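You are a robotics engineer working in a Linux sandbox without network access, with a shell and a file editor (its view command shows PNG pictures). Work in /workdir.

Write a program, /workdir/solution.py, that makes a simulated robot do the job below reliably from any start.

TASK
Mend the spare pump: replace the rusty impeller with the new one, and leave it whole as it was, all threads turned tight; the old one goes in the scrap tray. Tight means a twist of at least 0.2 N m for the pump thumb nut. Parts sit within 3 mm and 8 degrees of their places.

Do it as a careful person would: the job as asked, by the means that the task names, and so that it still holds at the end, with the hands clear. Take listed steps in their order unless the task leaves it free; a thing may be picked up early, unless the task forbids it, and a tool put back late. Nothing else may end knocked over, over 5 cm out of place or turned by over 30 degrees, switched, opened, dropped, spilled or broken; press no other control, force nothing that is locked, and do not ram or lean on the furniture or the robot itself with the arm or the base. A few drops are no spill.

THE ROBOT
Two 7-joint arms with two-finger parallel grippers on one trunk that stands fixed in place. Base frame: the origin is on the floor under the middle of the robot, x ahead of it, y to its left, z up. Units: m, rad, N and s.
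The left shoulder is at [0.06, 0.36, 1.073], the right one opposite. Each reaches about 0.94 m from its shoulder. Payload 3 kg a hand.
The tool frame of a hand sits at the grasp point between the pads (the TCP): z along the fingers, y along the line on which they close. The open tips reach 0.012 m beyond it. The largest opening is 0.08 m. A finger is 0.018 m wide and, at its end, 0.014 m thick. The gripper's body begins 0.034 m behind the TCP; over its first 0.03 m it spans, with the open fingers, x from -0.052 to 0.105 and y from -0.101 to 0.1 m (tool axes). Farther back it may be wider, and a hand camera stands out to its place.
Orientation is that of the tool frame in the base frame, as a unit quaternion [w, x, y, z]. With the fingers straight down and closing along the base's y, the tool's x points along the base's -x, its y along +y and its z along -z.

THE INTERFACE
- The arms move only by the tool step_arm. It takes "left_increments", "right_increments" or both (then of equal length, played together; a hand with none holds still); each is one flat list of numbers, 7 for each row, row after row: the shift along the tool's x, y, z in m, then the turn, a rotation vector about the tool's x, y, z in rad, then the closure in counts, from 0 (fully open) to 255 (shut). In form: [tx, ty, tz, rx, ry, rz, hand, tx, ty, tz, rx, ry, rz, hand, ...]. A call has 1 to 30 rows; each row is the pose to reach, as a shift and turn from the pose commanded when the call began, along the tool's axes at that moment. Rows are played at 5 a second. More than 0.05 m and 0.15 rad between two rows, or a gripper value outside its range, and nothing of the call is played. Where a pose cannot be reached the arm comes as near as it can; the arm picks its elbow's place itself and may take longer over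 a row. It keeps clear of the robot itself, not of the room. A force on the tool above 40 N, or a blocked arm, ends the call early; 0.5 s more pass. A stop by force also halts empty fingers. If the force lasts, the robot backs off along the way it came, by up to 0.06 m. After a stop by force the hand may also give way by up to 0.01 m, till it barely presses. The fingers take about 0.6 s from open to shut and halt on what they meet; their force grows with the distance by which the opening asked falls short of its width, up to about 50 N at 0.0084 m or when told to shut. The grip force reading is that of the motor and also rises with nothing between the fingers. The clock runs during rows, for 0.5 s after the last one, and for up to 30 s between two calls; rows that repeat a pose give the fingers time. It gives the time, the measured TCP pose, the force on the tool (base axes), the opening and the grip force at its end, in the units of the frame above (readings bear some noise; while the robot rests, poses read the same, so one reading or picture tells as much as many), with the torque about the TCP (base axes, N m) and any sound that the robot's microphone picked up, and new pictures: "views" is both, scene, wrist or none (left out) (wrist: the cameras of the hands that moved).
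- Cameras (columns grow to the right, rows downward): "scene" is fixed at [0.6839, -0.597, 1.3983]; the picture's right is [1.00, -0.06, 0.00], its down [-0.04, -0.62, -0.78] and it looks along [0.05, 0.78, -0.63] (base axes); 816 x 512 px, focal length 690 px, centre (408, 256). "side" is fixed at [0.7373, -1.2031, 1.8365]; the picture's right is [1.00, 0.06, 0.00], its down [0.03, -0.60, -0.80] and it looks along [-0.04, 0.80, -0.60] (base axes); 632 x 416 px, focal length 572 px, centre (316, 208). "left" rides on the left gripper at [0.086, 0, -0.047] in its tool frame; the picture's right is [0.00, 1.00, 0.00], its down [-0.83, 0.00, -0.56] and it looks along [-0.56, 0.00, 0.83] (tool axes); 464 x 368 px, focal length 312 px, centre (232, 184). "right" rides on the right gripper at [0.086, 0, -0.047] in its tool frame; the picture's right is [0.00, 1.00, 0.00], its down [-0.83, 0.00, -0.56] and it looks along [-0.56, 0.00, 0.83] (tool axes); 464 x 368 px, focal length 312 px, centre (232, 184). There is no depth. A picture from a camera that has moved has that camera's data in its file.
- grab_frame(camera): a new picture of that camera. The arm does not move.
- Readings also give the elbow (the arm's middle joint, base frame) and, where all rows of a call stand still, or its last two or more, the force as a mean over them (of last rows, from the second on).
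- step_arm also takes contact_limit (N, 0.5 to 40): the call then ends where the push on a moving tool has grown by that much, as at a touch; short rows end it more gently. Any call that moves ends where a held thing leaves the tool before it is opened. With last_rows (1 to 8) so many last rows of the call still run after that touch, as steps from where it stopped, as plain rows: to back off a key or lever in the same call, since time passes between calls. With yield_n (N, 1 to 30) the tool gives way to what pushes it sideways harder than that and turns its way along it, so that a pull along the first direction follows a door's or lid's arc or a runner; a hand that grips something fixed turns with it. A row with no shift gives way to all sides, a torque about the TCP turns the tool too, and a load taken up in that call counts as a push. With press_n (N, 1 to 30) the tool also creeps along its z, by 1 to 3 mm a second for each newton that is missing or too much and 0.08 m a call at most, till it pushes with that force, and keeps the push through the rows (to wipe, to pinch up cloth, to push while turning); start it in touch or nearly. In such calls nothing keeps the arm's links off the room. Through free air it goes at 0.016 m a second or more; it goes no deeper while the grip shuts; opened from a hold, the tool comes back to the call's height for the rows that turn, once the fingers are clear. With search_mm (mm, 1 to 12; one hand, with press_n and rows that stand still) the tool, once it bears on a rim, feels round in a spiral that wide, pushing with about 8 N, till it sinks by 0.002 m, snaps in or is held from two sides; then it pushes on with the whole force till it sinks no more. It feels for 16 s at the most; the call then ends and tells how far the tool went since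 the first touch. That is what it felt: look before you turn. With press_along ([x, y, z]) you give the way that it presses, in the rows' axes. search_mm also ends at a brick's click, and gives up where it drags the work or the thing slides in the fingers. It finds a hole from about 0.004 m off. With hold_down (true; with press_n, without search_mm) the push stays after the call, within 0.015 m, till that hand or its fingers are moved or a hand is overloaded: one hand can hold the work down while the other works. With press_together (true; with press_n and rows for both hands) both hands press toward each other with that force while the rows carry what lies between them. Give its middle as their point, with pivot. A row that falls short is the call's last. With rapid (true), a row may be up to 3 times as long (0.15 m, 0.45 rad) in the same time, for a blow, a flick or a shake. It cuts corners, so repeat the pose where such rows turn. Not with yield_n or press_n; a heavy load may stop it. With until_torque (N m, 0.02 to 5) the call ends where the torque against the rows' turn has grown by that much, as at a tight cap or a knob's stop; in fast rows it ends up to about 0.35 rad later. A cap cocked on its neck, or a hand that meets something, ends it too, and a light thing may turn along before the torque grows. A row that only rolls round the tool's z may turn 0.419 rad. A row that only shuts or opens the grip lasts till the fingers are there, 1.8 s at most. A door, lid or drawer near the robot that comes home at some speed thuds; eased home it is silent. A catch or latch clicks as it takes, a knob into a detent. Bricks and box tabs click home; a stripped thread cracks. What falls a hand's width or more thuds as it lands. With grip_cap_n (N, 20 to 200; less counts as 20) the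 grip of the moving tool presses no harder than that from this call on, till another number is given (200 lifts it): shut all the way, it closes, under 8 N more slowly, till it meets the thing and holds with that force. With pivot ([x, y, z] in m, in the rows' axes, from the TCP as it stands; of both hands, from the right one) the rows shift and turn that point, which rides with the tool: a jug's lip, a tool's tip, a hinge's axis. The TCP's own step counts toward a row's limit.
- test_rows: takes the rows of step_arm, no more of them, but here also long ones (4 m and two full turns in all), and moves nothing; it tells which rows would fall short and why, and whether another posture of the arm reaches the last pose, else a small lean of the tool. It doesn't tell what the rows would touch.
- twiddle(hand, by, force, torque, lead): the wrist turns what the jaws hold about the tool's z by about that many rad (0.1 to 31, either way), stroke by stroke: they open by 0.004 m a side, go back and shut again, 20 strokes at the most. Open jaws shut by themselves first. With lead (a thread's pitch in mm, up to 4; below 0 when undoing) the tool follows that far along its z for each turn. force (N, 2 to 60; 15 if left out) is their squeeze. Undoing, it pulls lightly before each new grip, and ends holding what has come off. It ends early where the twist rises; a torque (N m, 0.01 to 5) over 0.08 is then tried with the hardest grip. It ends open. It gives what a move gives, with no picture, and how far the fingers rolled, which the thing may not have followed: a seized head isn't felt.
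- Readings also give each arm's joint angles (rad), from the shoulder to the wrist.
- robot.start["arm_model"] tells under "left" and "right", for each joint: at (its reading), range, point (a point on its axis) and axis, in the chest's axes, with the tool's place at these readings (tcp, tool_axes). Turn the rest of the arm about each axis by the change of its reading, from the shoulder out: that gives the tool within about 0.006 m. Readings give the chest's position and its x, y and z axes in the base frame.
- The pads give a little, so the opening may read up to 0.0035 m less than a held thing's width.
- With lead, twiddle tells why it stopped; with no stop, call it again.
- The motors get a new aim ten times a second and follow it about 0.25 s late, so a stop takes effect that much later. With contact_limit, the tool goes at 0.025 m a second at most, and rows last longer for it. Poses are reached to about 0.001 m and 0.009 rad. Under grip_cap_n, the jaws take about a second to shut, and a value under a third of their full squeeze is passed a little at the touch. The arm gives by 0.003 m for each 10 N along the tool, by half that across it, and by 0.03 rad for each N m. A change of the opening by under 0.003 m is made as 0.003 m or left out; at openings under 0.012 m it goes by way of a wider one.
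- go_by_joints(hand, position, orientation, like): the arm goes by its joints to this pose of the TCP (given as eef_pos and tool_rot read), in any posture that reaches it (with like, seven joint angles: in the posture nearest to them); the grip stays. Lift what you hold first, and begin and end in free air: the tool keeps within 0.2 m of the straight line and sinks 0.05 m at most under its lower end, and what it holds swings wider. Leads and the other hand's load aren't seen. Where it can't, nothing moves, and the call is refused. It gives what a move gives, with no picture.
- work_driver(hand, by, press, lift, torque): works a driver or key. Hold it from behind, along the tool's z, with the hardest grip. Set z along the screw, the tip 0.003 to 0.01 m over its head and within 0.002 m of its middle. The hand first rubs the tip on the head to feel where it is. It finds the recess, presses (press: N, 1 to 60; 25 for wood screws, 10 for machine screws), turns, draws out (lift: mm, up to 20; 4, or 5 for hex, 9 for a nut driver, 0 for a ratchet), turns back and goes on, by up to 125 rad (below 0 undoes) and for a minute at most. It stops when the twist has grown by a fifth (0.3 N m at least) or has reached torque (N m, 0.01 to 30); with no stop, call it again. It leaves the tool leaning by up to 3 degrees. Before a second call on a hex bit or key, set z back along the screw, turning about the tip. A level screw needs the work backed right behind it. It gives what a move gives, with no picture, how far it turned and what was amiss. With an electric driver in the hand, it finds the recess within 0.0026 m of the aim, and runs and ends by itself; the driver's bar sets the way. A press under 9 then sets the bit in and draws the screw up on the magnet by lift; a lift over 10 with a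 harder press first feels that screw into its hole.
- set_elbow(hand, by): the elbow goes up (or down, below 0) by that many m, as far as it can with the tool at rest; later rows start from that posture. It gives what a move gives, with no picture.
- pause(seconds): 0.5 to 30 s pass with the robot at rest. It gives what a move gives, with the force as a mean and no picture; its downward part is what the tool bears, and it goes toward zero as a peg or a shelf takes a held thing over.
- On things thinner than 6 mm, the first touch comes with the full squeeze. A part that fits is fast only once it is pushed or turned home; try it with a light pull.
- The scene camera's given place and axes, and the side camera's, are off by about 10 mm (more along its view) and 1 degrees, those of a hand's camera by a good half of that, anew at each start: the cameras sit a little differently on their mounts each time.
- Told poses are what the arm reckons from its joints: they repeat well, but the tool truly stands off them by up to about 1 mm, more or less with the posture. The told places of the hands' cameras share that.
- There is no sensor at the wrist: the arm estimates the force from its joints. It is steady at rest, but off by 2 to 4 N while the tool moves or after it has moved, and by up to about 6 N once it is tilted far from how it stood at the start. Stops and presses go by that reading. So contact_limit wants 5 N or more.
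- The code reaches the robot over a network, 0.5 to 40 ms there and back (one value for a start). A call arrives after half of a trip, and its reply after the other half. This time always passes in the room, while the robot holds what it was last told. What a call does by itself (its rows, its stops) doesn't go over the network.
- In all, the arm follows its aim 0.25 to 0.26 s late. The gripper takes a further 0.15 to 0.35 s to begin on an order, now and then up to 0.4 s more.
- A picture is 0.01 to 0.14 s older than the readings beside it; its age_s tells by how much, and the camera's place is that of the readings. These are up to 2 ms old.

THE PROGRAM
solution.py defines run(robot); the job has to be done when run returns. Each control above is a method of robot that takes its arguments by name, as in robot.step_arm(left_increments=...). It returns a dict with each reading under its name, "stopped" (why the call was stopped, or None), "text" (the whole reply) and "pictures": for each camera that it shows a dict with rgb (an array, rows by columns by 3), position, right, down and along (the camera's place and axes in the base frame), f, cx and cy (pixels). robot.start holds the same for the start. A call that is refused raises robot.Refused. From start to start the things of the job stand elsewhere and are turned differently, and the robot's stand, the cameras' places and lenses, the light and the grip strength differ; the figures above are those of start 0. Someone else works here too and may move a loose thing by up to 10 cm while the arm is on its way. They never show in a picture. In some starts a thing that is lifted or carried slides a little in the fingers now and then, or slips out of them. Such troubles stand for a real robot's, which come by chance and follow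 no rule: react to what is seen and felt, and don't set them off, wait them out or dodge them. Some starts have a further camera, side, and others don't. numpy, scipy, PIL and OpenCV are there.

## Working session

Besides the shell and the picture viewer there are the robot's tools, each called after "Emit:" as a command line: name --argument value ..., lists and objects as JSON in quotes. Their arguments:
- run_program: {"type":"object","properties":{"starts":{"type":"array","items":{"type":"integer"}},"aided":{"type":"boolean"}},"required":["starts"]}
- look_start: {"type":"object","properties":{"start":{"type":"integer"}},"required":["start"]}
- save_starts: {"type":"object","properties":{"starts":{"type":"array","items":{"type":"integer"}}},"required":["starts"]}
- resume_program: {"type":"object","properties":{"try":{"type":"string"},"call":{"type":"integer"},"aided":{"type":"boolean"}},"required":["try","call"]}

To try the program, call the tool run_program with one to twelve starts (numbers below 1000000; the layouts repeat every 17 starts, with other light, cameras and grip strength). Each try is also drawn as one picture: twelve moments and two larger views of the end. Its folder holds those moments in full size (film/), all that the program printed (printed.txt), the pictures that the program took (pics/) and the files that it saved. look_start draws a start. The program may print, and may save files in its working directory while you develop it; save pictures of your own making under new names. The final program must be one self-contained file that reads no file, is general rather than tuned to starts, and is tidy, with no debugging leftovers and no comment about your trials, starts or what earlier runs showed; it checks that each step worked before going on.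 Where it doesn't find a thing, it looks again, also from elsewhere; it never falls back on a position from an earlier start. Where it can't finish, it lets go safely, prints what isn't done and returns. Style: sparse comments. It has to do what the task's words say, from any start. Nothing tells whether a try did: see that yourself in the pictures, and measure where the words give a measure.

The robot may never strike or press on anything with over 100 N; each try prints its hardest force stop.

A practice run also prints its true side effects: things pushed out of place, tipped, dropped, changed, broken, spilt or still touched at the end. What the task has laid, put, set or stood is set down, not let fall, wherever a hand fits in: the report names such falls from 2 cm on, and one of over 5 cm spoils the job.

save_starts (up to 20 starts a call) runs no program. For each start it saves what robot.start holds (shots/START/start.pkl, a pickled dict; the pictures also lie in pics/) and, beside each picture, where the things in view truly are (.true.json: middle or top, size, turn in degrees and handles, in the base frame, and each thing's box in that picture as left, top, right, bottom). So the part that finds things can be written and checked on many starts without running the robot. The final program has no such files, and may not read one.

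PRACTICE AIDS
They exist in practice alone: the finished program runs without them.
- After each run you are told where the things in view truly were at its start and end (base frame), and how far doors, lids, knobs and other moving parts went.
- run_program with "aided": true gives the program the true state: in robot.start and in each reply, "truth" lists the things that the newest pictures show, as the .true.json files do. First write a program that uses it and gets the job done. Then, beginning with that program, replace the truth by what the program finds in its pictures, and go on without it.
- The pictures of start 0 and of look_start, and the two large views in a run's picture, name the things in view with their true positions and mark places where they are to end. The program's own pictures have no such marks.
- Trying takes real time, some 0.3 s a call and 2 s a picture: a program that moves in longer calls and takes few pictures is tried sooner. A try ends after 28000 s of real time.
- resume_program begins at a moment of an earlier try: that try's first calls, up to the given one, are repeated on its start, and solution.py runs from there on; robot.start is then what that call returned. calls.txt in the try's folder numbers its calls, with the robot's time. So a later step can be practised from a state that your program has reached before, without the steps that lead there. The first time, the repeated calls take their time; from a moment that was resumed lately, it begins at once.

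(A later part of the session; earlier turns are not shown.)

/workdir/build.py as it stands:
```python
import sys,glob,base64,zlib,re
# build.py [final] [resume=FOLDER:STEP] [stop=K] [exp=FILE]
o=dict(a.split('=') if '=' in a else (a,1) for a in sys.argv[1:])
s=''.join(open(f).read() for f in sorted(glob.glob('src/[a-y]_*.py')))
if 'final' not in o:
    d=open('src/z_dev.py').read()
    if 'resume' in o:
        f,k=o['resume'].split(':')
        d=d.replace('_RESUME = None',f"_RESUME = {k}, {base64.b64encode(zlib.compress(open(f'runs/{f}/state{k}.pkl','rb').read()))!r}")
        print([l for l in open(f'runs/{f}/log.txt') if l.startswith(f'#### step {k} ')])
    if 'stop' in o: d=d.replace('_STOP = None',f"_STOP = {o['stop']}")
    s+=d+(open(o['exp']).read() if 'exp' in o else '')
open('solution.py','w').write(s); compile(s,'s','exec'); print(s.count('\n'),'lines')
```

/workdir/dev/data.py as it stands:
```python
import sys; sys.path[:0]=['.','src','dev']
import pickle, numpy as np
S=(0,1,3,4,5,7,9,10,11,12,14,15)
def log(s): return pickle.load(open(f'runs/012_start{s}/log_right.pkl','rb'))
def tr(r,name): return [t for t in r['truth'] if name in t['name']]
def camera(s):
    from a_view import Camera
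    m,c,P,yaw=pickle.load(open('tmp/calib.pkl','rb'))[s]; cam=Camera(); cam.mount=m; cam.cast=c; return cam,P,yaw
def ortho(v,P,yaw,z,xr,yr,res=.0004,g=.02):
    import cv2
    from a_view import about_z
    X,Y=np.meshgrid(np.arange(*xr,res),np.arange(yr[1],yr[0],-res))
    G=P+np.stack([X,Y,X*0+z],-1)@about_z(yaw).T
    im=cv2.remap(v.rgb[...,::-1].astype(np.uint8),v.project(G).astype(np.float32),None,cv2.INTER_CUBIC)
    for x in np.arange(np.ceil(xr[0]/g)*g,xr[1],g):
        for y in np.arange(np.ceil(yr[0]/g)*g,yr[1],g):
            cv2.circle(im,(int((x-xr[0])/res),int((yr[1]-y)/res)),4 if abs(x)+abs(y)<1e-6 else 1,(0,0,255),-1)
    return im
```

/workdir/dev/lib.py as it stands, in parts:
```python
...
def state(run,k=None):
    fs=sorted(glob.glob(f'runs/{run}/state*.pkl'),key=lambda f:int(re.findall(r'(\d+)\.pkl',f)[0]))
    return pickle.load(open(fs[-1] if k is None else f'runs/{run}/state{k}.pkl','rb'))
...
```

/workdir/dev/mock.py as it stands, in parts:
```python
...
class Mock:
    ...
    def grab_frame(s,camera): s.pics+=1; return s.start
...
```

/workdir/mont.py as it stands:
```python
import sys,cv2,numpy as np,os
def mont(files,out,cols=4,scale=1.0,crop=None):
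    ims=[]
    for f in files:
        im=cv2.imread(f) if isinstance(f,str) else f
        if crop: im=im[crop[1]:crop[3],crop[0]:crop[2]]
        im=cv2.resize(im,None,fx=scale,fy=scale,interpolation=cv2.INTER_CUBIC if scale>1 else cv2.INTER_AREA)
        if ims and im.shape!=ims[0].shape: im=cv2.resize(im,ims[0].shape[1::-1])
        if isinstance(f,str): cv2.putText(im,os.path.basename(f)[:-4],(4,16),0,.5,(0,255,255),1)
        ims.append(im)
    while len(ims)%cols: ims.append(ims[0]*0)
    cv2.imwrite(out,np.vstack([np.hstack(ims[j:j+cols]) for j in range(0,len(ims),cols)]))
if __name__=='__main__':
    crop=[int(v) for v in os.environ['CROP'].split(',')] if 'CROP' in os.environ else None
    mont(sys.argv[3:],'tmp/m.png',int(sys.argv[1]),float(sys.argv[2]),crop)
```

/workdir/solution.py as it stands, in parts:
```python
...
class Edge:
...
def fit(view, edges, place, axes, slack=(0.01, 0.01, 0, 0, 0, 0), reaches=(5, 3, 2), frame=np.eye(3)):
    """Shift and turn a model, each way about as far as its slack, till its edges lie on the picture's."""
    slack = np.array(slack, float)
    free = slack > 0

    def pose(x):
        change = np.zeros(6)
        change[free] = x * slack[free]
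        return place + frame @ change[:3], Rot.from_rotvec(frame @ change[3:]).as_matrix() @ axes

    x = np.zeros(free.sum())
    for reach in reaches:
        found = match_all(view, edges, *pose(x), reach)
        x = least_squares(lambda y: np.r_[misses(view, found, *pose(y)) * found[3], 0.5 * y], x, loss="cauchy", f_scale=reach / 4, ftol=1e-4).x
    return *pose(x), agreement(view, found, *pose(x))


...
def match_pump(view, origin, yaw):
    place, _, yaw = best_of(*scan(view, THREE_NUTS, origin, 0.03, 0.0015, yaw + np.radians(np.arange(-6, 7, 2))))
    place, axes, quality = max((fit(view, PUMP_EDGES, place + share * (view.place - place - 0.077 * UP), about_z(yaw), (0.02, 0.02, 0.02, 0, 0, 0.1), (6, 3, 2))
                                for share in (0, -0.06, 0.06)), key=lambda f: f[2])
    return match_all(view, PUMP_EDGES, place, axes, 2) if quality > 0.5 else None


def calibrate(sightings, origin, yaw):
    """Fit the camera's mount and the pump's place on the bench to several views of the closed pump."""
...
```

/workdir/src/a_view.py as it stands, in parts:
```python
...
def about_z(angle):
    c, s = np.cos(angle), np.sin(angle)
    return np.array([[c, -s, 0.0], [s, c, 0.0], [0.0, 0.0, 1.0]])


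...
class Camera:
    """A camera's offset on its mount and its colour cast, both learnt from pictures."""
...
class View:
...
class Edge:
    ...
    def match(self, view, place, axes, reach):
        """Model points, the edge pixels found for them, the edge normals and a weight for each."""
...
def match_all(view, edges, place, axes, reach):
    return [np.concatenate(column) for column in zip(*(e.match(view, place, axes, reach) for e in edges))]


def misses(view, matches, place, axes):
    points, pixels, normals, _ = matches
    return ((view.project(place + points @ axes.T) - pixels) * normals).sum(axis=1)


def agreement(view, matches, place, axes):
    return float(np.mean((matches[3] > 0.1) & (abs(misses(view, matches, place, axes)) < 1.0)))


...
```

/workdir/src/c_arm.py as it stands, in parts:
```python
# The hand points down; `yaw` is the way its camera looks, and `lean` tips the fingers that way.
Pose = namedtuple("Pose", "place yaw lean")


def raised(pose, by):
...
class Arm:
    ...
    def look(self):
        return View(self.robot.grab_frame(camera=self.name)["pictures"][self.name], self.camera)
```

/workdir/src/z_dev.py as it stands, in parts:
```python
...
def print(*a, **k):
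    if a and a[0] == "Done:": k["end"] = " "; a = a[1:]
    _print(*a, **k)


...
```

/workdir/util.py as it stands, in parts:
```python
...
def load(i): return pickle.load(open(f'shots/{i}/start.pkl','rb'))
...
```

```bash
cd /workdir && python3 - <<'E'
import re
p='src/b_parts.py'; s=open(p).read()
old=s[s.index("    x = np.zeros(free.sum())\n"):s.index("    return *pose(x), agreement")]
new='''    x, unit = np.zeros(free.sum()), np.eye(free.sum())
    for reach in reaches:
        found = match_all(view, edges, *pose(x), reach)
        miss = misses(view, found, *pose(x))
        slopes = np.array([misses(view, found, *pose(x + 0.01 * u)) - miss for u in unit]) / 0.01
        for _ in range(12):
            weighted = slopes * 65 / len(miss) * found[3] ** 2 / (1 + (4 * miss / reach) ** 2)
            step = np.linalg.solve(weighted @ slopes.T + unit, -weighted @ miss - x)
            x, miss = x + step, miss + step @ slopes
'''
s=s.replace(old,new); open(p,'w').write(s)
p='src/c_arm.py'; s=open(p).read()
s=s.replace('''        return View(self.robot.grab_frame(camera=self.name)["pictures"][self.name], self.camera)
''','''        """A picture whose camera place is reckoned from the tool's, so that the two share their errors."""
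        picture = self.robot.grab_frame(camera=self.name)["pictures"][self.name]
        return View({**picture, "position": self.place + self.axes @ HAND_CAMERA}, self.camera)
''')
s=s.replace('''Pose = namedtuple("Pose", "place yaw lean")
''','''Pose = namedtuple("Pose", "place yaw lean")
HAND_CAMERA = np.array([0.086, 0.0, -0.047])
''')
open(p,'w').write(s)
E
cat >> dev/lib.py <<'E'
def pics(run):
    "call number -> picture dict with the camera place taken from the TCP"
    L=[l for l in open(f'runs/{run}/log.txt') if re.match(r'\s+\d+ ',l)]
    fs=[f for f in sorted(glob.glob(f'runs/{run}/pics/*.png'),key=lambda f:int(os.path.basename(f).split('_')[0])) if '/000_' not in f]
    fs=fs[len(fs)-sum(' pic ' in l for l in L):]
    out={};k=0;last={}
    for l in L:
        w=l.split()
        if w[1]!='pic': last[w[2]]=np.array(re.search(r'\[(.*?)\]',l).group(1).split(),float); continue
        f=fs[k];k+=1; d=json.load(open(f[:-4]+'.json')); d['file']=f; d['name']=w[2]
        if w[2] in('left','right') and w[2][0] in last: d['position']=last[w[2][0]]-np.array([d[x] for x in('right','down','along')]).T@[0,.0447,.0872]
        out[int(w[0])]=d
    return out
def view(run,n,cam=None):
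    d=pics(run)[n]; d['rgb']=cv2.imread(d['file'])[...,::-1]
    if cam is None:
        cam=Camera()
        if d['name'] in('left','right'): vars(cam).update(state(run)['arms'][d['name']=='left']['camera'])
    return View(d,cam)
E
cat > dev/t21.py <<'E'
from lib import *
import time
for s in (11,14,15):
    run=f'015_start{s}'; st=state(run); P=pics(run)
    T=json.load(open(f'shots/{s}/pics/000_scene.true.json'))['things']
    print(s,np.mean([t['centre'] for t in T if 'nut' in t['name'] or 'rusty' in t['name']],0))
    ns=[n for n in P if P[n]['name'] in('left','right')][1:13]
    for g in (ns[:6],ns[6:]):
        cam=Camera(); o,y=st['arms'][P[g[0]]['name']=='left']['pump']; S_=[]; t=time.time(); o0=o
        for n in g:
            v=view(run,n,cam); m=match_pump(v,o,y)
            if m: S_.append((v,m)); o,y=calibrate(S_,o,y)
        print(P[g[0]]['name'],len(S_),o0.round(4),o.round(4),np.degrees(y).round(2),(cam.mount*1000).round(1),[round(agreement(v,m,o,about_z(y)),2) for v,m in S_],round(time.time()-t,1))
E
python3 dev/t21.py
```

```text
11 [0.626  0.003  0.8045]
right 6 [0.6265 0.0028 0.7401] [0.6262 0.0026 0.7401] -45.19 [-2.6  5.9 -3.7  3.1 -0.   7.8] [0.81, 0.86, 0.87, 0.83, 0.81, 0.82] 0.4
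left 6 [0.6245 0.0026 0.7402] [0.6255 0.0031 0.7402] -45.19 [-1.3  2.9  3.   5.5  5.8 -3.2] [0.95, 0.89, 0.88, 0.88, 0.89, 0.87] 0.4
14 [ 0.767  -0.067   0.8045]
left 6 [ 0.7658 -0.0685  0.7408] [ 0.7668 -0.0684  0.7408] -45.12 [ 1.8 -5.8 10.1  7.8 -2.1 -6.4] [0.89, 0.89, 0.89, 0.84, 0.9, 0.76] 0.4
right 6 [ 0.7675 -0.0673  0.7404] [ 0.7673 -0.0672  0.7404] -44.97 [-3.8 -4.2  1.9 -6.9  4.4  0.3] [0.86, 0.88, 0.87, 0.81, 0.85, 0.9] 0.4
15 [ 0.69675 -0.067    0.8045 ]
left 6 [ 0.6945 -0.0678  0.7396] [ 0.6954 -0.0678  0.7396] -44.98 [ 0.5  3.5 -2.8 -0.9  9.8 -5.1] [0.96, 0.91, 0.88, 0.9, 0.84, 0.91] 0.4
right 6 [ 0.6968 -0.0676  0.7404] [ 0.6967 -0.0674  0.7404] -45.11 [ -4.    3.4  13.2  -6.    2.5 -16. ] [0.84, 0.8, 0.87, 0.75, 0.8, 0.79] 0.4
```

```bash
cd /workdir && cat > dev/t22.py <<'E'
from lib import *
for s in range(0,8):
    r=pickle.load(open(f'shots/{s}/start.pkl','rb'))
    for h in('left','right'):
        A=Rot.from_quat(np.roll(r[h+'_tool_rot'],-1)).as_matrix(); d=r['pictures'][h]
        C=np.array([d[x] for x in('right','down','along')]).T
        print(s,h,((np.array(d['position'])-r[h+'_eef_pos'])@A*1000).round(1),(A.T@C).T.round(4).ravel(),end=' | ')
    print()
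L=log(11)
for r in L[:30]:
    r=r if isinstance(r,dict) else r[-1]
    if 'right' in r.get('pictures',{}) and 'right_tool_rot' in r:
        h='right'
        A=Rot.from_quat(np.roll(r[h+'_tool_rot'],-1)).as_matrix(); d=r['pictures'][h]
        C=np.array([d[x] for x in('right','down','along')]).T
        print(((np.array(d['position'])-r[h+'_eef_pos'])@A*1000).round(1),(A.T@C).T.round(4).ravel())
E
python3 dev/t22.py
```

```text
0 left [ 84.9   0.3 -47.7] [-0.0007  1.     -0.0013 -0.8267 -0.0013 -0.5626 -0.5626  0.0007  0.8268] | 0 right [ 85.8  -0.1 -47.5] [-0.0004  1.     -0.0007 -0.8264 -0.0007 -0.5631 -0.5631  0.0003  0.8264] | 
1 left [ 85.8  -0.6 -47.7] [-0.0009  1.      0.001  -0.8271 -0.0003 -0.5622 -0.5622 -0.0013  0.8271] | 1 right [ 85.8  -0.1 -47.5] [ 0.0012  1.      0.0004 -0.8276  0.0012 -0.5612 -0.5613  0.0002  0.8277] | 
2 left [ 84.4   0.5 -48. ] [ 0.0005  1.      0.0003 -0.8264  0.0006 -0.5631 -0.5631  0.      0.8264] | 2 right [ 86.1  -0.2 -47.4] [ 0.0007  1.     -0.0004 -0.826   0.0003 -0.5637 -0.5637  0.0007  0.826 ] | 
3 left [ 86.3   1.4 -48. ] [-0.0005  1.      0.0002 -0.8267 -0.0004 -0.5626 -0.5626 -0.0004  0.8267] | 3 right [ 85.9  -0.3 -47.4] [ 0.0006  1.      0.0001 -0.8264  0.0006 -0.5631 -0.5631  0.0003  0.8264] | 
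4 left [ 86.2  -0.4 -47.8] [ 0.0003  1.     -0.0016 -0.8271 -0.0008 -0.562  -0.562   0.0015  0.8271] | 4 right [ 83.5  -0.2 -44.6] [ 0.0002  1.     -0.0027 -0.8271 -0.0013 -0.562  -0.562   0.0023  0.8271] | 
5 left [ 85.9   0.7 -47.9] [-0.0013  1.     -0.0004 -0.8279 -0.0013 -0.5609 -0.5609 -0.0005  0.8279] | 5 right [ 85.9  -0.1 -47.5] [-0.0006  1.      0.0001 -0.8276 -0.0004 -0.5613 -0.5613 -0.0003  0.8276] | 
6 left [ 85.7  -1.  -48.1] [-0.0006  1.     -0.0007 -0.8274 -0.0009 -0.5616 -0.5616  0.0002  0.8274] | 6 right [ 85.9   0.2 -47.6] [-0.0015  1.     -0.0002 -0.8269 -0.0013 -0.5624 -0.5624 -0.0006  0.8269] | 
7 left [ 87.    0.1 -47.6] [-0.0009  1.      0.0009 -0.8269 -0.0002 -0.5623 -0.5623 -0.0013  0.8269] | 7 right [ 85.5  -0.2 -47.7] [-0.0008  1.      0.0009 -0.827  -0.0001 -0.5621 -0.5621 -0.0013  0.827 ] | 
```

```bash
cd /workdir && cat > dev/t22.py <<'E'
from lib import *
L=log(4); print(type(L), list(L)[:5] if isinstance(L,dict) else (type(L[0]), list(L[0])[:20] if isinstance(L[0],dict) else [type(x) for x in L[0]]))
for s in range(0,34):
    r=pickle.load(open(f'shots/{s}/start.pkl','rb'))
    print(s,end=' ')
    for h in('left','right'):
        A=Rot.from_quat(np.roll(r[h+'_tool_rot'],-1)).as_matrix(); d=r['pictures'][h]
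        print(((np.array(d['position'])-r[h+'_eef_pos']-A@[.0859,0,-.0475])*1000).round(1),end=' ')
    print(end='\n' if s%2 else ' | ')
E
python3 dev/t22.py
```

```text
<class 'list'> (<class 'tuple'>, [<class 'str'>, <class 'dict'>, <class 'dict'>])
0 [1.  0.3 0.2] [ 0.1 -0.1 -0. ]  | 1 [ 0.1 -0.6  0.2] [ 0.1 -0.1  0. ] 
2 [1.5 0.5 0.5] [-0.2 -0.2 -0.1]  | 3 [-0.4  1.4  0.5] [ 0.  -0.3 -0.1] 
4 [-0.3 -0.4  0.3] [ 2.4 -0.2 -2.9]  | 5 [0.  0.7 0.4] [ 0.  -0.1  0. ] 
6 [ 0.2 -1.   0.6] [0.  0.2 0.1]  | 7 [-1.1  0.1  0.1] [ 0.4 -0.2  0.2] 
8 [0.1 0.5 0.3] [ 0.  -0.1  0. ]  | 9 [1.2 0.3 0.5] [-0.2  0.3  0.1] 
10 [-0.7  0.8  0. ] [ 0.1 -0.4  0.2]  | 11 [-0.5 -0.5  0.4] [ 0.1 -0.   0.1] 
12 [-0.2 -1.1  0.5] [0.  0.1 0.2]  | 13 [-0.2 -1.4  0.4] [ 0.   0.1 -0. ] 
14 [-0.9  0.   0.2] [ 0.2 -0.1 -0.1]  | 15 [-0.9  0.1  0.4] [ 0.1  0.1 -0.1] 
16 [ 1.  -0.5  0.5] [-0.1  0.1  0.1]  | 17 [1.2 0.1 0.3] [-0.1  0.  -0. ] 
18 [ 0.4 -0.7  0.3] [0.2 0.2 0.2]  | 19 [-0.5 -1.1  0.3] [0.2 0.2 0.4] 
20 [-0.8 -0.5  0.4] [ 0.1  0.  -0.2]  | 21 [ 0.5 -1.2  0.4] [0.3 0.  0.1] 
22 [-0.1 -1.3  0.1] [0.1 0.2 0.1]  | 23 [ 1.  -0.1  0.5] [-0.1 -0.4 -0. ] 
24 [1.3 0.2 0.7] [-0.2  0.   0. ]  | 25 [0.6 0.9 0.4] [-0.2 -0.2 -0.2] 
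26 [1.5 0.3 0.4] [-0.2 -0.2  0.2]  | 27 [ 1.2 -0.3  0.4] [ 0.2  0.2 -0. ] 
28 [-0.3 -0.9  0.4] [ 0.3 -0.1 -0.2]  | 29 [-0.8 -0.5  0.6] [ 0.2 -0.1  0. ] 
30 [1.1 0.2 0.2] [ 0.  -0.3  0. ]  | 31 [ 0.5 -1.   0.3] [ 0.3  0.  -0.1] 
32 [-0.7  0.9  0.3] [ 0.3 -0.5  0. ]  | 33 [-0.3 -1.   0.4] [ 0.5  0.2 -0.2] 
```

```bash
cd /workdir && cat > dev/t22.py <<'E'
from lib import *
L=log(4); last=None
for _,k,r in L[:40]:
    h='right'
    if h+'_tool_rot' in r: last=r
    if h in (r.get('pictures') or {}) and last:
        A=Rot.from_quat(np.roll(last[h+'_tool_rot'],-1)).as_matrix(); d=r['pictures'][h]
        print(((np.array(d['position'])-last[h+'_eef_pos']-A@[.0859,0,-.0475])*1000).round(1),end=' ')
E
python3 dev/t22.py; python3 dev/mock.py 2>&1 | tail -20; python3 build.py
```

```text
0|545s 219c 23p lf0.178|UNREACH:move<withdraw|l-0.00 292 (-0.14,-0.11)|l-0.00 292 (-0.20,-0.09)|l-0.00 292 (-0.18,-0.16)|l-0.00 0 (0.05,-0.16)|l|r|r|UNREACH:move<withdraw|l|l|l
1|540s 217c 23p lf0.160|UNREACH:move<withdraw|r0.00 292 (0.12,-0.09)|r0.00 292 (-0.19,-0.10)|r0.00 292 (0.16,-0.04)|r-0.00 0 (0.01,-0.15)|r|r|r|r|r|r
2|544s 218c 23p lf0.157|UNREACH:move<withdraw|r-0.00 292 (0.14,-0.06)|r-0.00 292 (-0.20,-0.09)|r-0.00 292 (0.21,0.01)|r0.00 0 (-0.09,-0.15)|r|r|r|r|r|r
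3|557s 236c 23p lf0.118|UNREACH:move<withdraw|r-0.00 292 (0.21,-0.06)|r-0.00 292 (-0.14,-0.11)|r0.08 180 (-0.21,-0.09)|r-0.00 0 (-0.01,-0.14)|r|r|r|r0.08|r|r
4|540s 217c 23p lf0.136|r-0.00 292 (0.12,-0.09)|r-0.00 292 (-0.19,-0.10)|r-0.00 292 (0.16,-0.04)|r0.00 0 (0.01,-0.15)|r|r|r|r|r|r
5|621s 304c 23p lf0.103|r-0.00 292 (0.19,-0.05)|r-0.00 292 (-0.09,-0.12)|r0.08 75 (-0.03,-0.14)|r-0.00 0 (0.10,-0.14)|l|r|r|r0.08|r|r
6|575s 280c 23p lf0.109|r-0.00 292 (0.17,-0.03)|r-0.00 292 (-0.19,-0.09)|r0.08 90 (0.22,0.01)|r0.00 0 (0.10,-0.14)|r|r|r|r0.08|r|r
7|542s 216c 23p lf0.130|UNREACH:move<withdraw|r0.00 292 (0.12,-0.12)|r0.00 292 (-0.13,-0.11)|r0.00 292 (-0.20,-0.09)|r-0.00 0 (-0.01,-0.15)|r|r|r|r|r|r
8|581s 280c 23p lf0.112|UNREACH:move<withdraw|r-0.00 292 (-0.03,-0.14)|r-0.00 292 (-0.10,-0.11)|r-0.00 90 (-0.17,-0.11)|r0.00 0 (0.10,-0.14)|r|r0.08|r|r|r|r
9|624s 327c 23p lf0.133|UNREACH:move<withdraw|r-0.00 292 (0.21,-0.13)|r-0.00 292 (-0.19,-0.09)|r0.16 60 (-0.26,-0.09)|r0.00 0 (-0.07,-0.15)|r|r|r|r0.16|r|r
10|581s 280c 23p lf0.112|UNREACH:move<withdraw|r0.00 292 (0.15,-0.12)|r0.00 292 (-0.11,-0.11)|r-0.00 90 (-0.18,-0.10)|r-0.00 0 (0.01,-0.15)|r|r|r|r|r|r
11|602s 305c 23p lf0.106|l-0.00 292 (0.11,-0.14)|l-0.00 292 (-0.14,-0.11)|l-0.00 68 (-0.20,-0.09)|l-0.00 0 (-0.03,-0.15)|l|r|r|r|r|r
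12|552s 222c 23p lf0.127|UNREACH:move<withdraw|r-0.00 292 (0.18,-0.07)|r-0.00 292 (-0.14,-0.11)|r-0.00 278 (0.21,0.01)|r0.00 0 (-0.01,-0.14)|r|r|r|r|r|r
13|543s 216c 23p lf0.139|r-0.00 292 (0.12,-0.09)|r-0.00 292 (-0.11,-0.11)|r-0.00 292 (-0.18,-0.10)|r-0.00 0 (0.01,-0.15)|r|r|r|r|r|r
14|640s 370c 23p lf0.103|UNREACH:move<withdraw|r-0.00 292 (0.17,-0.10)|r-0.00 292 (-0.15,-0.11)|r0.16 45 (-0.22,-0.09)|r-0.00 0 (-0.03,-0.15)|r|r|r|r0.16|r|r
15|619s 326c 23p lf0.097|UNREACH:move<withdraw|r-0.00 292 (-0.03,-0.14)|r-0.00 292 (-0.10,-0.11)|r-0.00 60 (0.18,-0.02)|r-0.00 0 (0.10,-0.14)|r|r|r|r|r|r
16|540s 216c 23p lf0.148|UNREACH:move<withdraw|r0.00 292 (0.11,-0.10)|r0.00 292 (-0.13,-0.11)|r0.00 292 (0.15,-0.05)|r-0.00 0 (-0.01,-0.15)|r|r|r|r|r|r
37.49198126792908
1298 lines
```

Emit:
run_program --starts '[0,9,11,15]' --aided true

```text
start 0: the program ran to its end; ended at 362 s after 178 calls; force stops 0; side effects: none; picture: runs/016_start0/film.png
truly, at the start (base frame, m): new impeller middle [0.777, -0.11, 0.758], turned -174.0 degrees; clear pump cover middle [0.74, 0.047, 0.812], turned -45.0 degrees; pump thumb nut middle [0.773, 0.08, 0.809], turned -45.0 degrees; pump thumb nut middle [0.676, 0.054, 0.809], turned -45.0 degrees; pump thumb nut middle [0.747, -0.017, 0.809], turned -45.0 degrees; rusty impeller middle [0.732, 0.039, 0.791], turned -45.0 degrees; scrap top [0.566, 0.24, 0.744], turned -45.0 degrees; scrap tray middle [0.566, 0.24, 0.755], turned -45.0 degrees
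truly, at the end (base frame, m): new impeller middle [0.777, -0.11, 0.758], turned -174.0 degrees; clear pump cover middle [0.739, 0.046, 0.812], turned -45.0 degrees; pump thumb nut middle [0.691, 0.251, 0.748], turned 87.0 degrees; pump thumb nut middle [0.513, 0.13, 0.748], turned 53.0 degrees; pump thumb nut middle [0.542, 0.074, 0.748], turned 55.0 degrees; rusty impeller middle [0.732, 0.039, 0.791], turned -45.0 degrees; scrap top [0.566, 0.24, 0.744], turned -45.0 degrees
0 slid 69 thumb nut 1 [ 0.2  0.  -1.3]
1 2 3 ! 140 put_aside Lost('the cover slipped from the fingers')
! 176 find Trouble('the cover was not found')
Stopped: the cover was not found. Not done: 4; 5; 6; 7; 8; 9; 10

start 9: the program ran to its end; ended at 847 s after 438 calls; force stops 0; side effects: none; picture: runs/016_start9/film.png
truly, at the start (base frame, m): new impeller middle [0.767, -0.24, 0.758], turned -114.0 degrees; clear pump cover middle [0.775, -0.06, 0.812], turned -45.0 degrees; pump thumb nut middle [0.808, -0.026, 0.809], turned -45.0 degrees; pump thumb nut middle [0.711, -0.052, 0.809], turned -45.0 degrees; pump thumb nut middle [0.782, -0.123, 0.809], turned -45.0 degrees; rusty impeller middle [0.767, -0.067, 0.791], turned -45.0 degrees; scrap top [0.601, 0.134, 0.744], turned -45.0 degrees; scrap tray middle [0.601, 0.134, 0.755], turned -45.0 degrees; leaflet middle [0.879, 0.143, 0.873], turned -35.0 degrees
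truly, at the end (base frame, m): new impeller middle [0.767, -0.067, 0.791], turned -105.0 degrees; clear pump cover middle [0.775, -0.06, 0.812], turned -45.0 degrees; pump thumb nut middle [0.808, -0.026, 0.809], turned -58.0 degrees; pump thumb nut middle [0.711, -0.052, 0.809], turned 113.0 degrees; pump thumb nut middle [0.782, -0.123, 0.809], turned 30.0 degrees; rusty impeller middle [0.6, 0.132, 0.762], turned 15.0 degrees; scrap top [0.601, 0.134, 0.744], turned -45.0 degrees
0 1 slid 105 thumb nut 2 [-1.4  0.  -0.4]
2 3 4 5 6 7 8 9 10

start 11: the program ran to its end; ended at 684 s after 402 calls; force stops 0; side effects: none; picture: runs/016_start11/film.png
truly, at the start (base frame, m): new impeller middle [0.754, -0.126, 0.758], turned -125.0 degrees; clear pump cover middle [0.634, 0.011, 0.812], turned -45.0 degrees; pump thumb nut middle [0.667, 0.044, 0.809], turned -45.0 degrees; pump thumb nut middle [0.57, 0.018, 0.809], turned -45.0 degrees; pump thumb nut middle [0.641, -0.053, 0.809], turned -45.0 degrees; rusty impeller middle [0.626, 0.003, 0.791], turned -45.0 degrees; scrap top [0.46, 0.205, 0.744], turned -45.0 degrees; scrap tray middle [0.46, 0.205, 0.755], turned -45.0 degrees
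truly, at the end (base frame, m): new impeller middle [0.625, 0.003, 0.791], turned 135.0 degrees; clear pump cover middle [0.634, 0.011, 0.812], turned -45.0 degrees; pump thumb nut middle [0.667, 0.044, 0.809], turned -53.0 degrees; pump thumb nut middle [0.466, -0.039, 0.747], turned -138.0 degrees; pump thumb nut middle [0.506, -0.074, 0.748], turned 94.0 degrees; rusty impeller middle [0.46, 0.203, 0.762], turned 68.0 degrees; scrap top [0.46, 0.205, 0.744], turned -45.0 degrees
0 1 2 slid 184 thumb nut 3 [ 1.4 -0.  -1.9]
3 slid 196 cover [-0.9 -0.  -1.1]
4 5 6 7 8 ! 337 insert Lost('the thumb nut 2 slipped from the fingers')
! 400 pick_up Trouble('the thumb nut 2 could not be picked up')
Stopped: the thumb nut 2 could not be picked up. Not done: 9; 10

start 15: the program ran to its end; ended at 776 s after 414 calls; force stops 0; side effects: none; picture: runs/016_start15/film.png
truly, at the start (base frame, m): new impeller middle [0.763, -0.331, 0.758], turned 110.0 degrees; clear pump cover middle [0.704, -0.059, 0.812], turned -45.0 degrees; pump thumb nut middle [0.738, -0.026, 0.809], turned -45.0 degrees; pump thumb nut middle [0.64, -0.052, 0.809], turned -45.0 degrees; pump thumb nut middle [0.712, -0.123, 0.809], turned -45.0 degrees; rusty impeller middle [0.697, -0.067, 0.791], turned -45.0 degrees; scrap top [0.53, 0.134, 0.744], turned -45.0 degrees; scrap tray middle [0.53, 0.134, 0.755], turned -45.0 degrees
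truly, at the end (base frame, m): new impeller middle [0.696, -0.067, 0.791], turned 135.0 degrees; clear pump cover middle [0.705, -0.059, 0.812], turned -45.0 degrees; pump thumb nut middle [0.738, -0.026, 0.809], turned -51.0 degrees; pump thumb nut middle [0.64, -0.052, 0.809], turned 112.0 degrees; pump thumb nut middle [0.712, -0.123, 0.809], turned 103.0 degrees; rusty impeller middle [0.526, 0.135, 0.762], turned -22.0 degrees; scrap top [0.53, 0.134, 0.744], turned -45.0 degrees
0 slid 70 thumb nut 1 [ 0.8  0.  -0.1]
1 2 3 4 5 6 slid 247 cover [-0.6  0.  -1.7]
7 8 9 10
```

```bash
cd /workdir; awk '/#### step 4/{f=1} f' runs/016_start0/log.txt | cut -c1-230 | head -32
```

```text
#### step 4 take off the cover call 135
> lift_out cover
  136 t294.7 l step n10 [0.7316 0.0379 0.8569] e [-0.2 -0.9 -0.2] y45 l0.00 F [1.4, -1.8, -1.4] w 0.0481    
  137 t297.6 l step n12 contact_limit=6 [0.7324 0.0389 0.822 ] e [ 0.6  0.1 -0.1] y45 l0.00 F [0.9, -0.8, -0.5] w 0.0481    
  138 t299.3 l step n1 grip_cap_n=200 [0.732  0.039  0.8223] e [0.2 0.2 0.2] y45 l0.00 F [1.2, -1.1, -0.6] w 0.0359    
= grip True [(0.9, [1.4, 3.1, -0.0])]
  139 t302.0 l step n11 [0.7318 0.0388 0.8548] e [-0.  -0.   0.7] y45 l0.00 F [1.7, -1.7, -2.1] w 0.0359  T[ -0.4  -0.4 -29.8] y-45.0 t0  
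> put_aside cover
  140 t303.2 l step n13 [0.7195 0.03   0.8726] e [100.7  75.8  52.3] y7 l-0.00 F [1.8, -0.7, 0.1] w 0.0257  T[ 11.9   8.4 -80.6] y-45.0 t0  in row 3 (left hand): the held thing left the tool
! put_aside Lost('the cover slipped from the fingers')
  141 t304.7 r paus n1 seconds=1.0 [ 0.3888 -0.4809  1.0638] e [ -1.2  -1.  -59.1] y0 l0.00 F [0.3, 3.4, 1.6] w 0.0197    
> find cover
  142 t306.8 l step n8 [0.7189 0.0298 0.94  ] e [-0.4 -0.1 -0.1] y-27 l0.00 F [0.6, 0.2, -1.4] w 0.0799    
  143 pic left
= see cover False [0.7193 0.0299 0.8424] y-49.2 t0 T[ 12.2   8.5 -50.4] y-45.0 t0 [(0.12, [-0.1, -0.0, -0.0])]
  144 t308.9 l step n6 [0.719  0.0305 1.0003] e [-0.3  0.6  0.2] y54 l0.00 F [0.1, -0.7, -2.8] w 0.0799    
  145 pic left
= see cover False [0.7193 0.0299 0.8424] y-49.2 t0 T[ 12.2   8.5 -50.4] y-45.0 t0 [(0.15, [-0.3, 0.4, -0.0])]
  146 t312.1 l step n11 [0.7194 0.0295 1.    ] e [ 0.1 -0.4 -0.1] y-107 l0.00 F [1.4, -0.7, -0.2] w 0.0799    
  147 pic left
= see cover False [0.7193 0.0299 0.8424] y-49.2 t0 T[ 12.2   8.5 -50.4] y-45.0 t0 [(0.14, [0.0, -0.1, 0.0])]
  148 t316.6 l step n18 [0.3894 0.4799 1.1231] e [-0.6 -0.2  0.2] y0 l0.00 F [1.2, -0.5, -1.0] w 0.0799    
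  149 pic scene
  150 pic side
  151 t320.8 l step n17 [0.7865 0.119  1.0004] e [ 0.5 -0.4  0.3] y-18 l0.00 F [0.0, -0.7, 0.4] w 0.0799    
  152 pic left
= see cover False [0.7193 0.0299 0.8424] y-49.2 t0 T[ 12.2   8.5 -50.4] y-45.0 t0 [(0.16, [-0.0, 0.7, -0.0])]
  153 t322.6 l step n4 [0.7851 0.1193 1.1119] e [ -0.9  -0.1 -11. ] y-18 l0.00 F [0.9, 0.4, 0.4] w 0.0799    
  154 t327.0 l step n12 [0.3909 0.4817 1.1128] e [  0.9   1.6 -10.1] y0 l0.00 F [1.1, -1.3, -0.1] w 0.0799    
  155 t330.6 r step n15 [ 0.8267 -0.4225  0.9424] e [ -1.5   0.8 -58.2] y-5 l0.00 F [1.6, 0.4, 1.5] w 0.0799    
  156 pic right
= see cover False [0.7193 0.0299 0.8424] y-49.2 t0 T[ 12.2   8.5 -50.4] y-45.0 t0 [(0.15, [0.6, 0.3, 0.0])]
```

```bash
cd /workdir && awk '/#### step 9/{f=1} f' runs/016_start11/log.txt | cut -c1-230 | head -64
```

```text
#### step 9 tighten thumb nut 2 call 328
> pick_up thumb nut 2
  329 t607.2 r step n8 [ 0.4772 -0.0043  0.8066] e [ 0.2 -0.9  0.5] y30 l0.00 F [0.6, 1.0, -0.1] w 0.0377    
  330 pic right
= see thumb nut 2 True [ 0.4779 -0.0042  0.7402] y0.0 t0 T[-0.9  0.2  0.3] y80.0 t0 [(0.85, [1.6, 3.1, 0.0])]
  331 t608.2 r step n2 [ 0.4783 -0.0039  0.7903] e [ 0.4  0.3 -0.4] y30 l0.00 F [-0.2, 0.2, -0.4] w 0.0377    
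  332 t611.1 r step n12 contact_limit=6 [ 0.478  -0.0043  0.7553] e [ 0.1 -0.1 -0.4] y30 l0.00 F [-0.8, 0.9, 1.0] w 0.0377    
  333 pic right
= between_fingers True [(0.98, [-0.4, -0.5, 0.3])]
  334 t612.3 r step n1 grip_cap_n=200 [ 0.478  -0.0043  0.7554] e [ 0.1 -0.1 -0.3] y30 l0.00 F [-0.5, 0.8, 1.1] w 0.0257    
= grip True [(0.98, [-0.4, -0.5, 0.3])]
  335 t614.2 r step n7 [ 0.4773 -0.0044  0.8058] e [-0.6 -0.2  0.1] y30 l0.00 F [-0.1, 1.5, 0.2] w 0.0257  T[ -0.3   0.4 -15.3] y80.0 t0  
> screw_on thumb nut 2
  336 pic right
= hold [ 0.1  0.  15.2] lean0.003 [(0.75, [-0.1, -0.1, 0.1]), (0.83, [-0.1, -0.1, 0.5]), (0.83, [-2.8, -1.6, 0.0]), (0.8, [3.1, 1.7, 0.7]), (0.77, [0.9, 0.6, 3.8])] 
> insert thumb nut 2
  337 t615.3 r step n28 [ 0.4896 -0.0021  0.815 ] e [-80.7 -19.9 -31.4] y225 l0.00 F [-1.2, 0.6, -0.8] w 0.0  T[-23.6 -36.9 -74.5] y-138.0 t180  in row 4 (right hand): the held thing left the tool
! insert Lost('the thumb nut 2 slipped from the fingers')
  338 t616.8 r paus n1 seconds=1.0 [ 0.4897 -0.0021  0.815 ] e [0.1 0.  0. ] y54 l-0.00 F [-1.0, 0.5, -0.8] w 0.0    
> find thumb nut 2
  339 t618.5 r step n6 [ 0.4895 -0.0021  0.9403] e [-0.   0.1  0.1] y40 l0.00 F [0.4, 0.5, 0.3] w 0.0797    
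  340 pic right
= see thumb nut 2 True [ 0.4665 -0.0403  0.7401] y0.0 t0 T[-0.5  1.3 -0.6] y-138.0 t180 [(0.97, [-0.7, 3.2, -0.1])]
> pick_up thumb nut 2
  341 t620.5 r step n6 [ 0.4666 -0.0402  0.8059] e [0.1 0.1 0.3] y-7 l0.00 F [-0.8, 0.1, 0.2] w 0.0376    
  342 pic right
= see thumb nut 2 False [ 0.4665 -0.0403  0.7401] y0.0 t0 T[-0.5  1.3 -0.6] y-138.0 t180 [(0.38, [-0.8, 3.0, 0.0])]
> find thumb nut 2
  343 t622.1 r step n5 [ 0.467  -0.0411  0.9399] e [ 0.5 -0.8 -0.3] y38 l0.00 F [-0.7, 1.3, -0.4] w 0.0801    
  344 pic right
= see thumb nut 2 False [ 0.4665 -0.0403  0.7401] y0.0 t0 T[-0.5  1.3 -0.6] y-138.0 t180 [(0.63, [-1.4, 2.2, -0.1])]
  345 t623.9 r step n6 [ 0.4668 -0.04    1.0002] e [0.3 0.3 0. ] y118 l0.00 F [0.0, 0.3, -0.9] w 0.0801    
  346 pic right
= see thumb nut 2 True [ 0.4672 -0.0406  0.7401] y0.0 t0 T[-1.2  1.6 -0.6] y-138.0 t180 [(0.88, [-0.1, 2.8, -0.1])]
  347 t626.5 r step n9 [ 0.4664 -0.0404  0.8056] e [-0.8  0.2 -0. ] y-7 l0.00 F [-1.0, 1.1, 0.4] w 0.0384    
  348 pic right
= see thumb nut 2 False [ 0.4672 -0.0406  0.7401] y0.0 t0 T[-1.2  1.6 -0.6] y-138.0 t180 [(0.35, [-1.1, 2.8, 0.1])]
> find thumb nut 2
  349 t628.1 r step n5 [ 0.4676 -0.0407  0.9405] e [ 0.4 -0.1  0.3] y38 l0.00 F [-0.6, 0.9, 0.0] w 0.0801    
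  350 pic right
= see thumb nut 2 False [ 0.4672 -0.0406  0.7401] y0.0 t0 T[-1.2  1.6 -0.6] y-138.0 t180 [(0.62, [-1.2, 2.6, -0.1])]
  351 t630.0 r step n6 [ 0.468  -0.0411  0.9994] e [ 0.8 -0.5 -0.8] y118 l0.00 F [-0.5, 0.8, -0.3] w 0.0801    
  352 pic right
= see thumb nut 2 True [ 0.4677 -0.0404  0.7401] y0.0 t0 T[-1.7  1.4 -0.6] y-138.0 t180 [(0.87, [0.4, 3.1, -0.1])]
  353 t632.6 r step n9 [ 0.4671 -0.0401  0.806 ] e [-0.6  0.3  0.4] y-7 l0.00 F [-0.4, 0.0, 1.1] w 0.0382    
  354 pic right
= see thumb nut 2 False [ 0.4677 -0.0404  0.7401] y0.0 t0 T[-1.7  1.4 -0.6] y-138.0 t180 [(0.37, [-0.6, 2.8, 0.0])]
> find thumb nut 2
  355 t634.2 r step n5 [ 0.4674 -0.041   0.9402] e [-0.3 -0.6  0. ] y38 l0.00 F [1.7, 0.0, -0.6] w 0.0801    
  356 pic right
= see thumb nut 2 False [ 0.4677 -0.0404  0.7401] y0.0 t0 T[-1.7  1.4 -0.6] y-138.0 t180 [(0.53, [-1.4, 2.2, -0.1])]
  357 t636.0 r step n6 [ 0.4683 -0.0399  1.    ] e [ 0.6  0.5 -0.2] y118 l0.00 F [0.2, 1.0, -0.1] w 0.0801    
  358 pic right
= see thumb nut 2 True [ 0.4674 -0.0406  0.7401] y0.0 t0 T[-1.4  1.6 -0.6] y-138.0 t180 [(0.88, [0.1, 2.8, -0.1])]
  359 t638.6 r step n9 [ 0.4668 -0.0402  0.8058] e [-0.6  0.4  0.2] y-7 l0.00 F [-0.1, 1.3, 0.0] w 0.0381    
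  360 pic right
= see thumb nut 2 False [ 0.4674 -0.0406  0.7401] y0.0 t0 T[-1.4  1.6 -0.6] y-138.0 t180 [(0.28, [-2.6, 2.4, -0.0])]
> find thumb nut 2
  361 t640.2 r step n5 [ 0.4666 -0.0412  0.9406] e [-0.8 -0.6  0.4] y38 l0.00 F [0.0, 0.8, -1.0] w 0.0801    
  362 pic right
= see thumb nut 2 False [ 0.4674 -0.0406  0.7401] y0.0 t0 T[-1.4  1.6 -0.6] y-138.0 t180 [(0.62, [-1.3, 2.4, -0.1])]
  363 t642.9 r step n6 [ 0.4675 -0.0401  1.001 ] e [0.1 0.5 0.8] y118 l0.00 F [-1.7, 1.1, 0.4] w 0.0801    
  364 pic right
= see thumb nut 2 True [ 0.4674 -0.0404  0.7401] y0.0 t0 T[-1.4  1.4 -0.6] y-138.0 t180 [(0.9, [0.1, 3.0, -0.1])]
```

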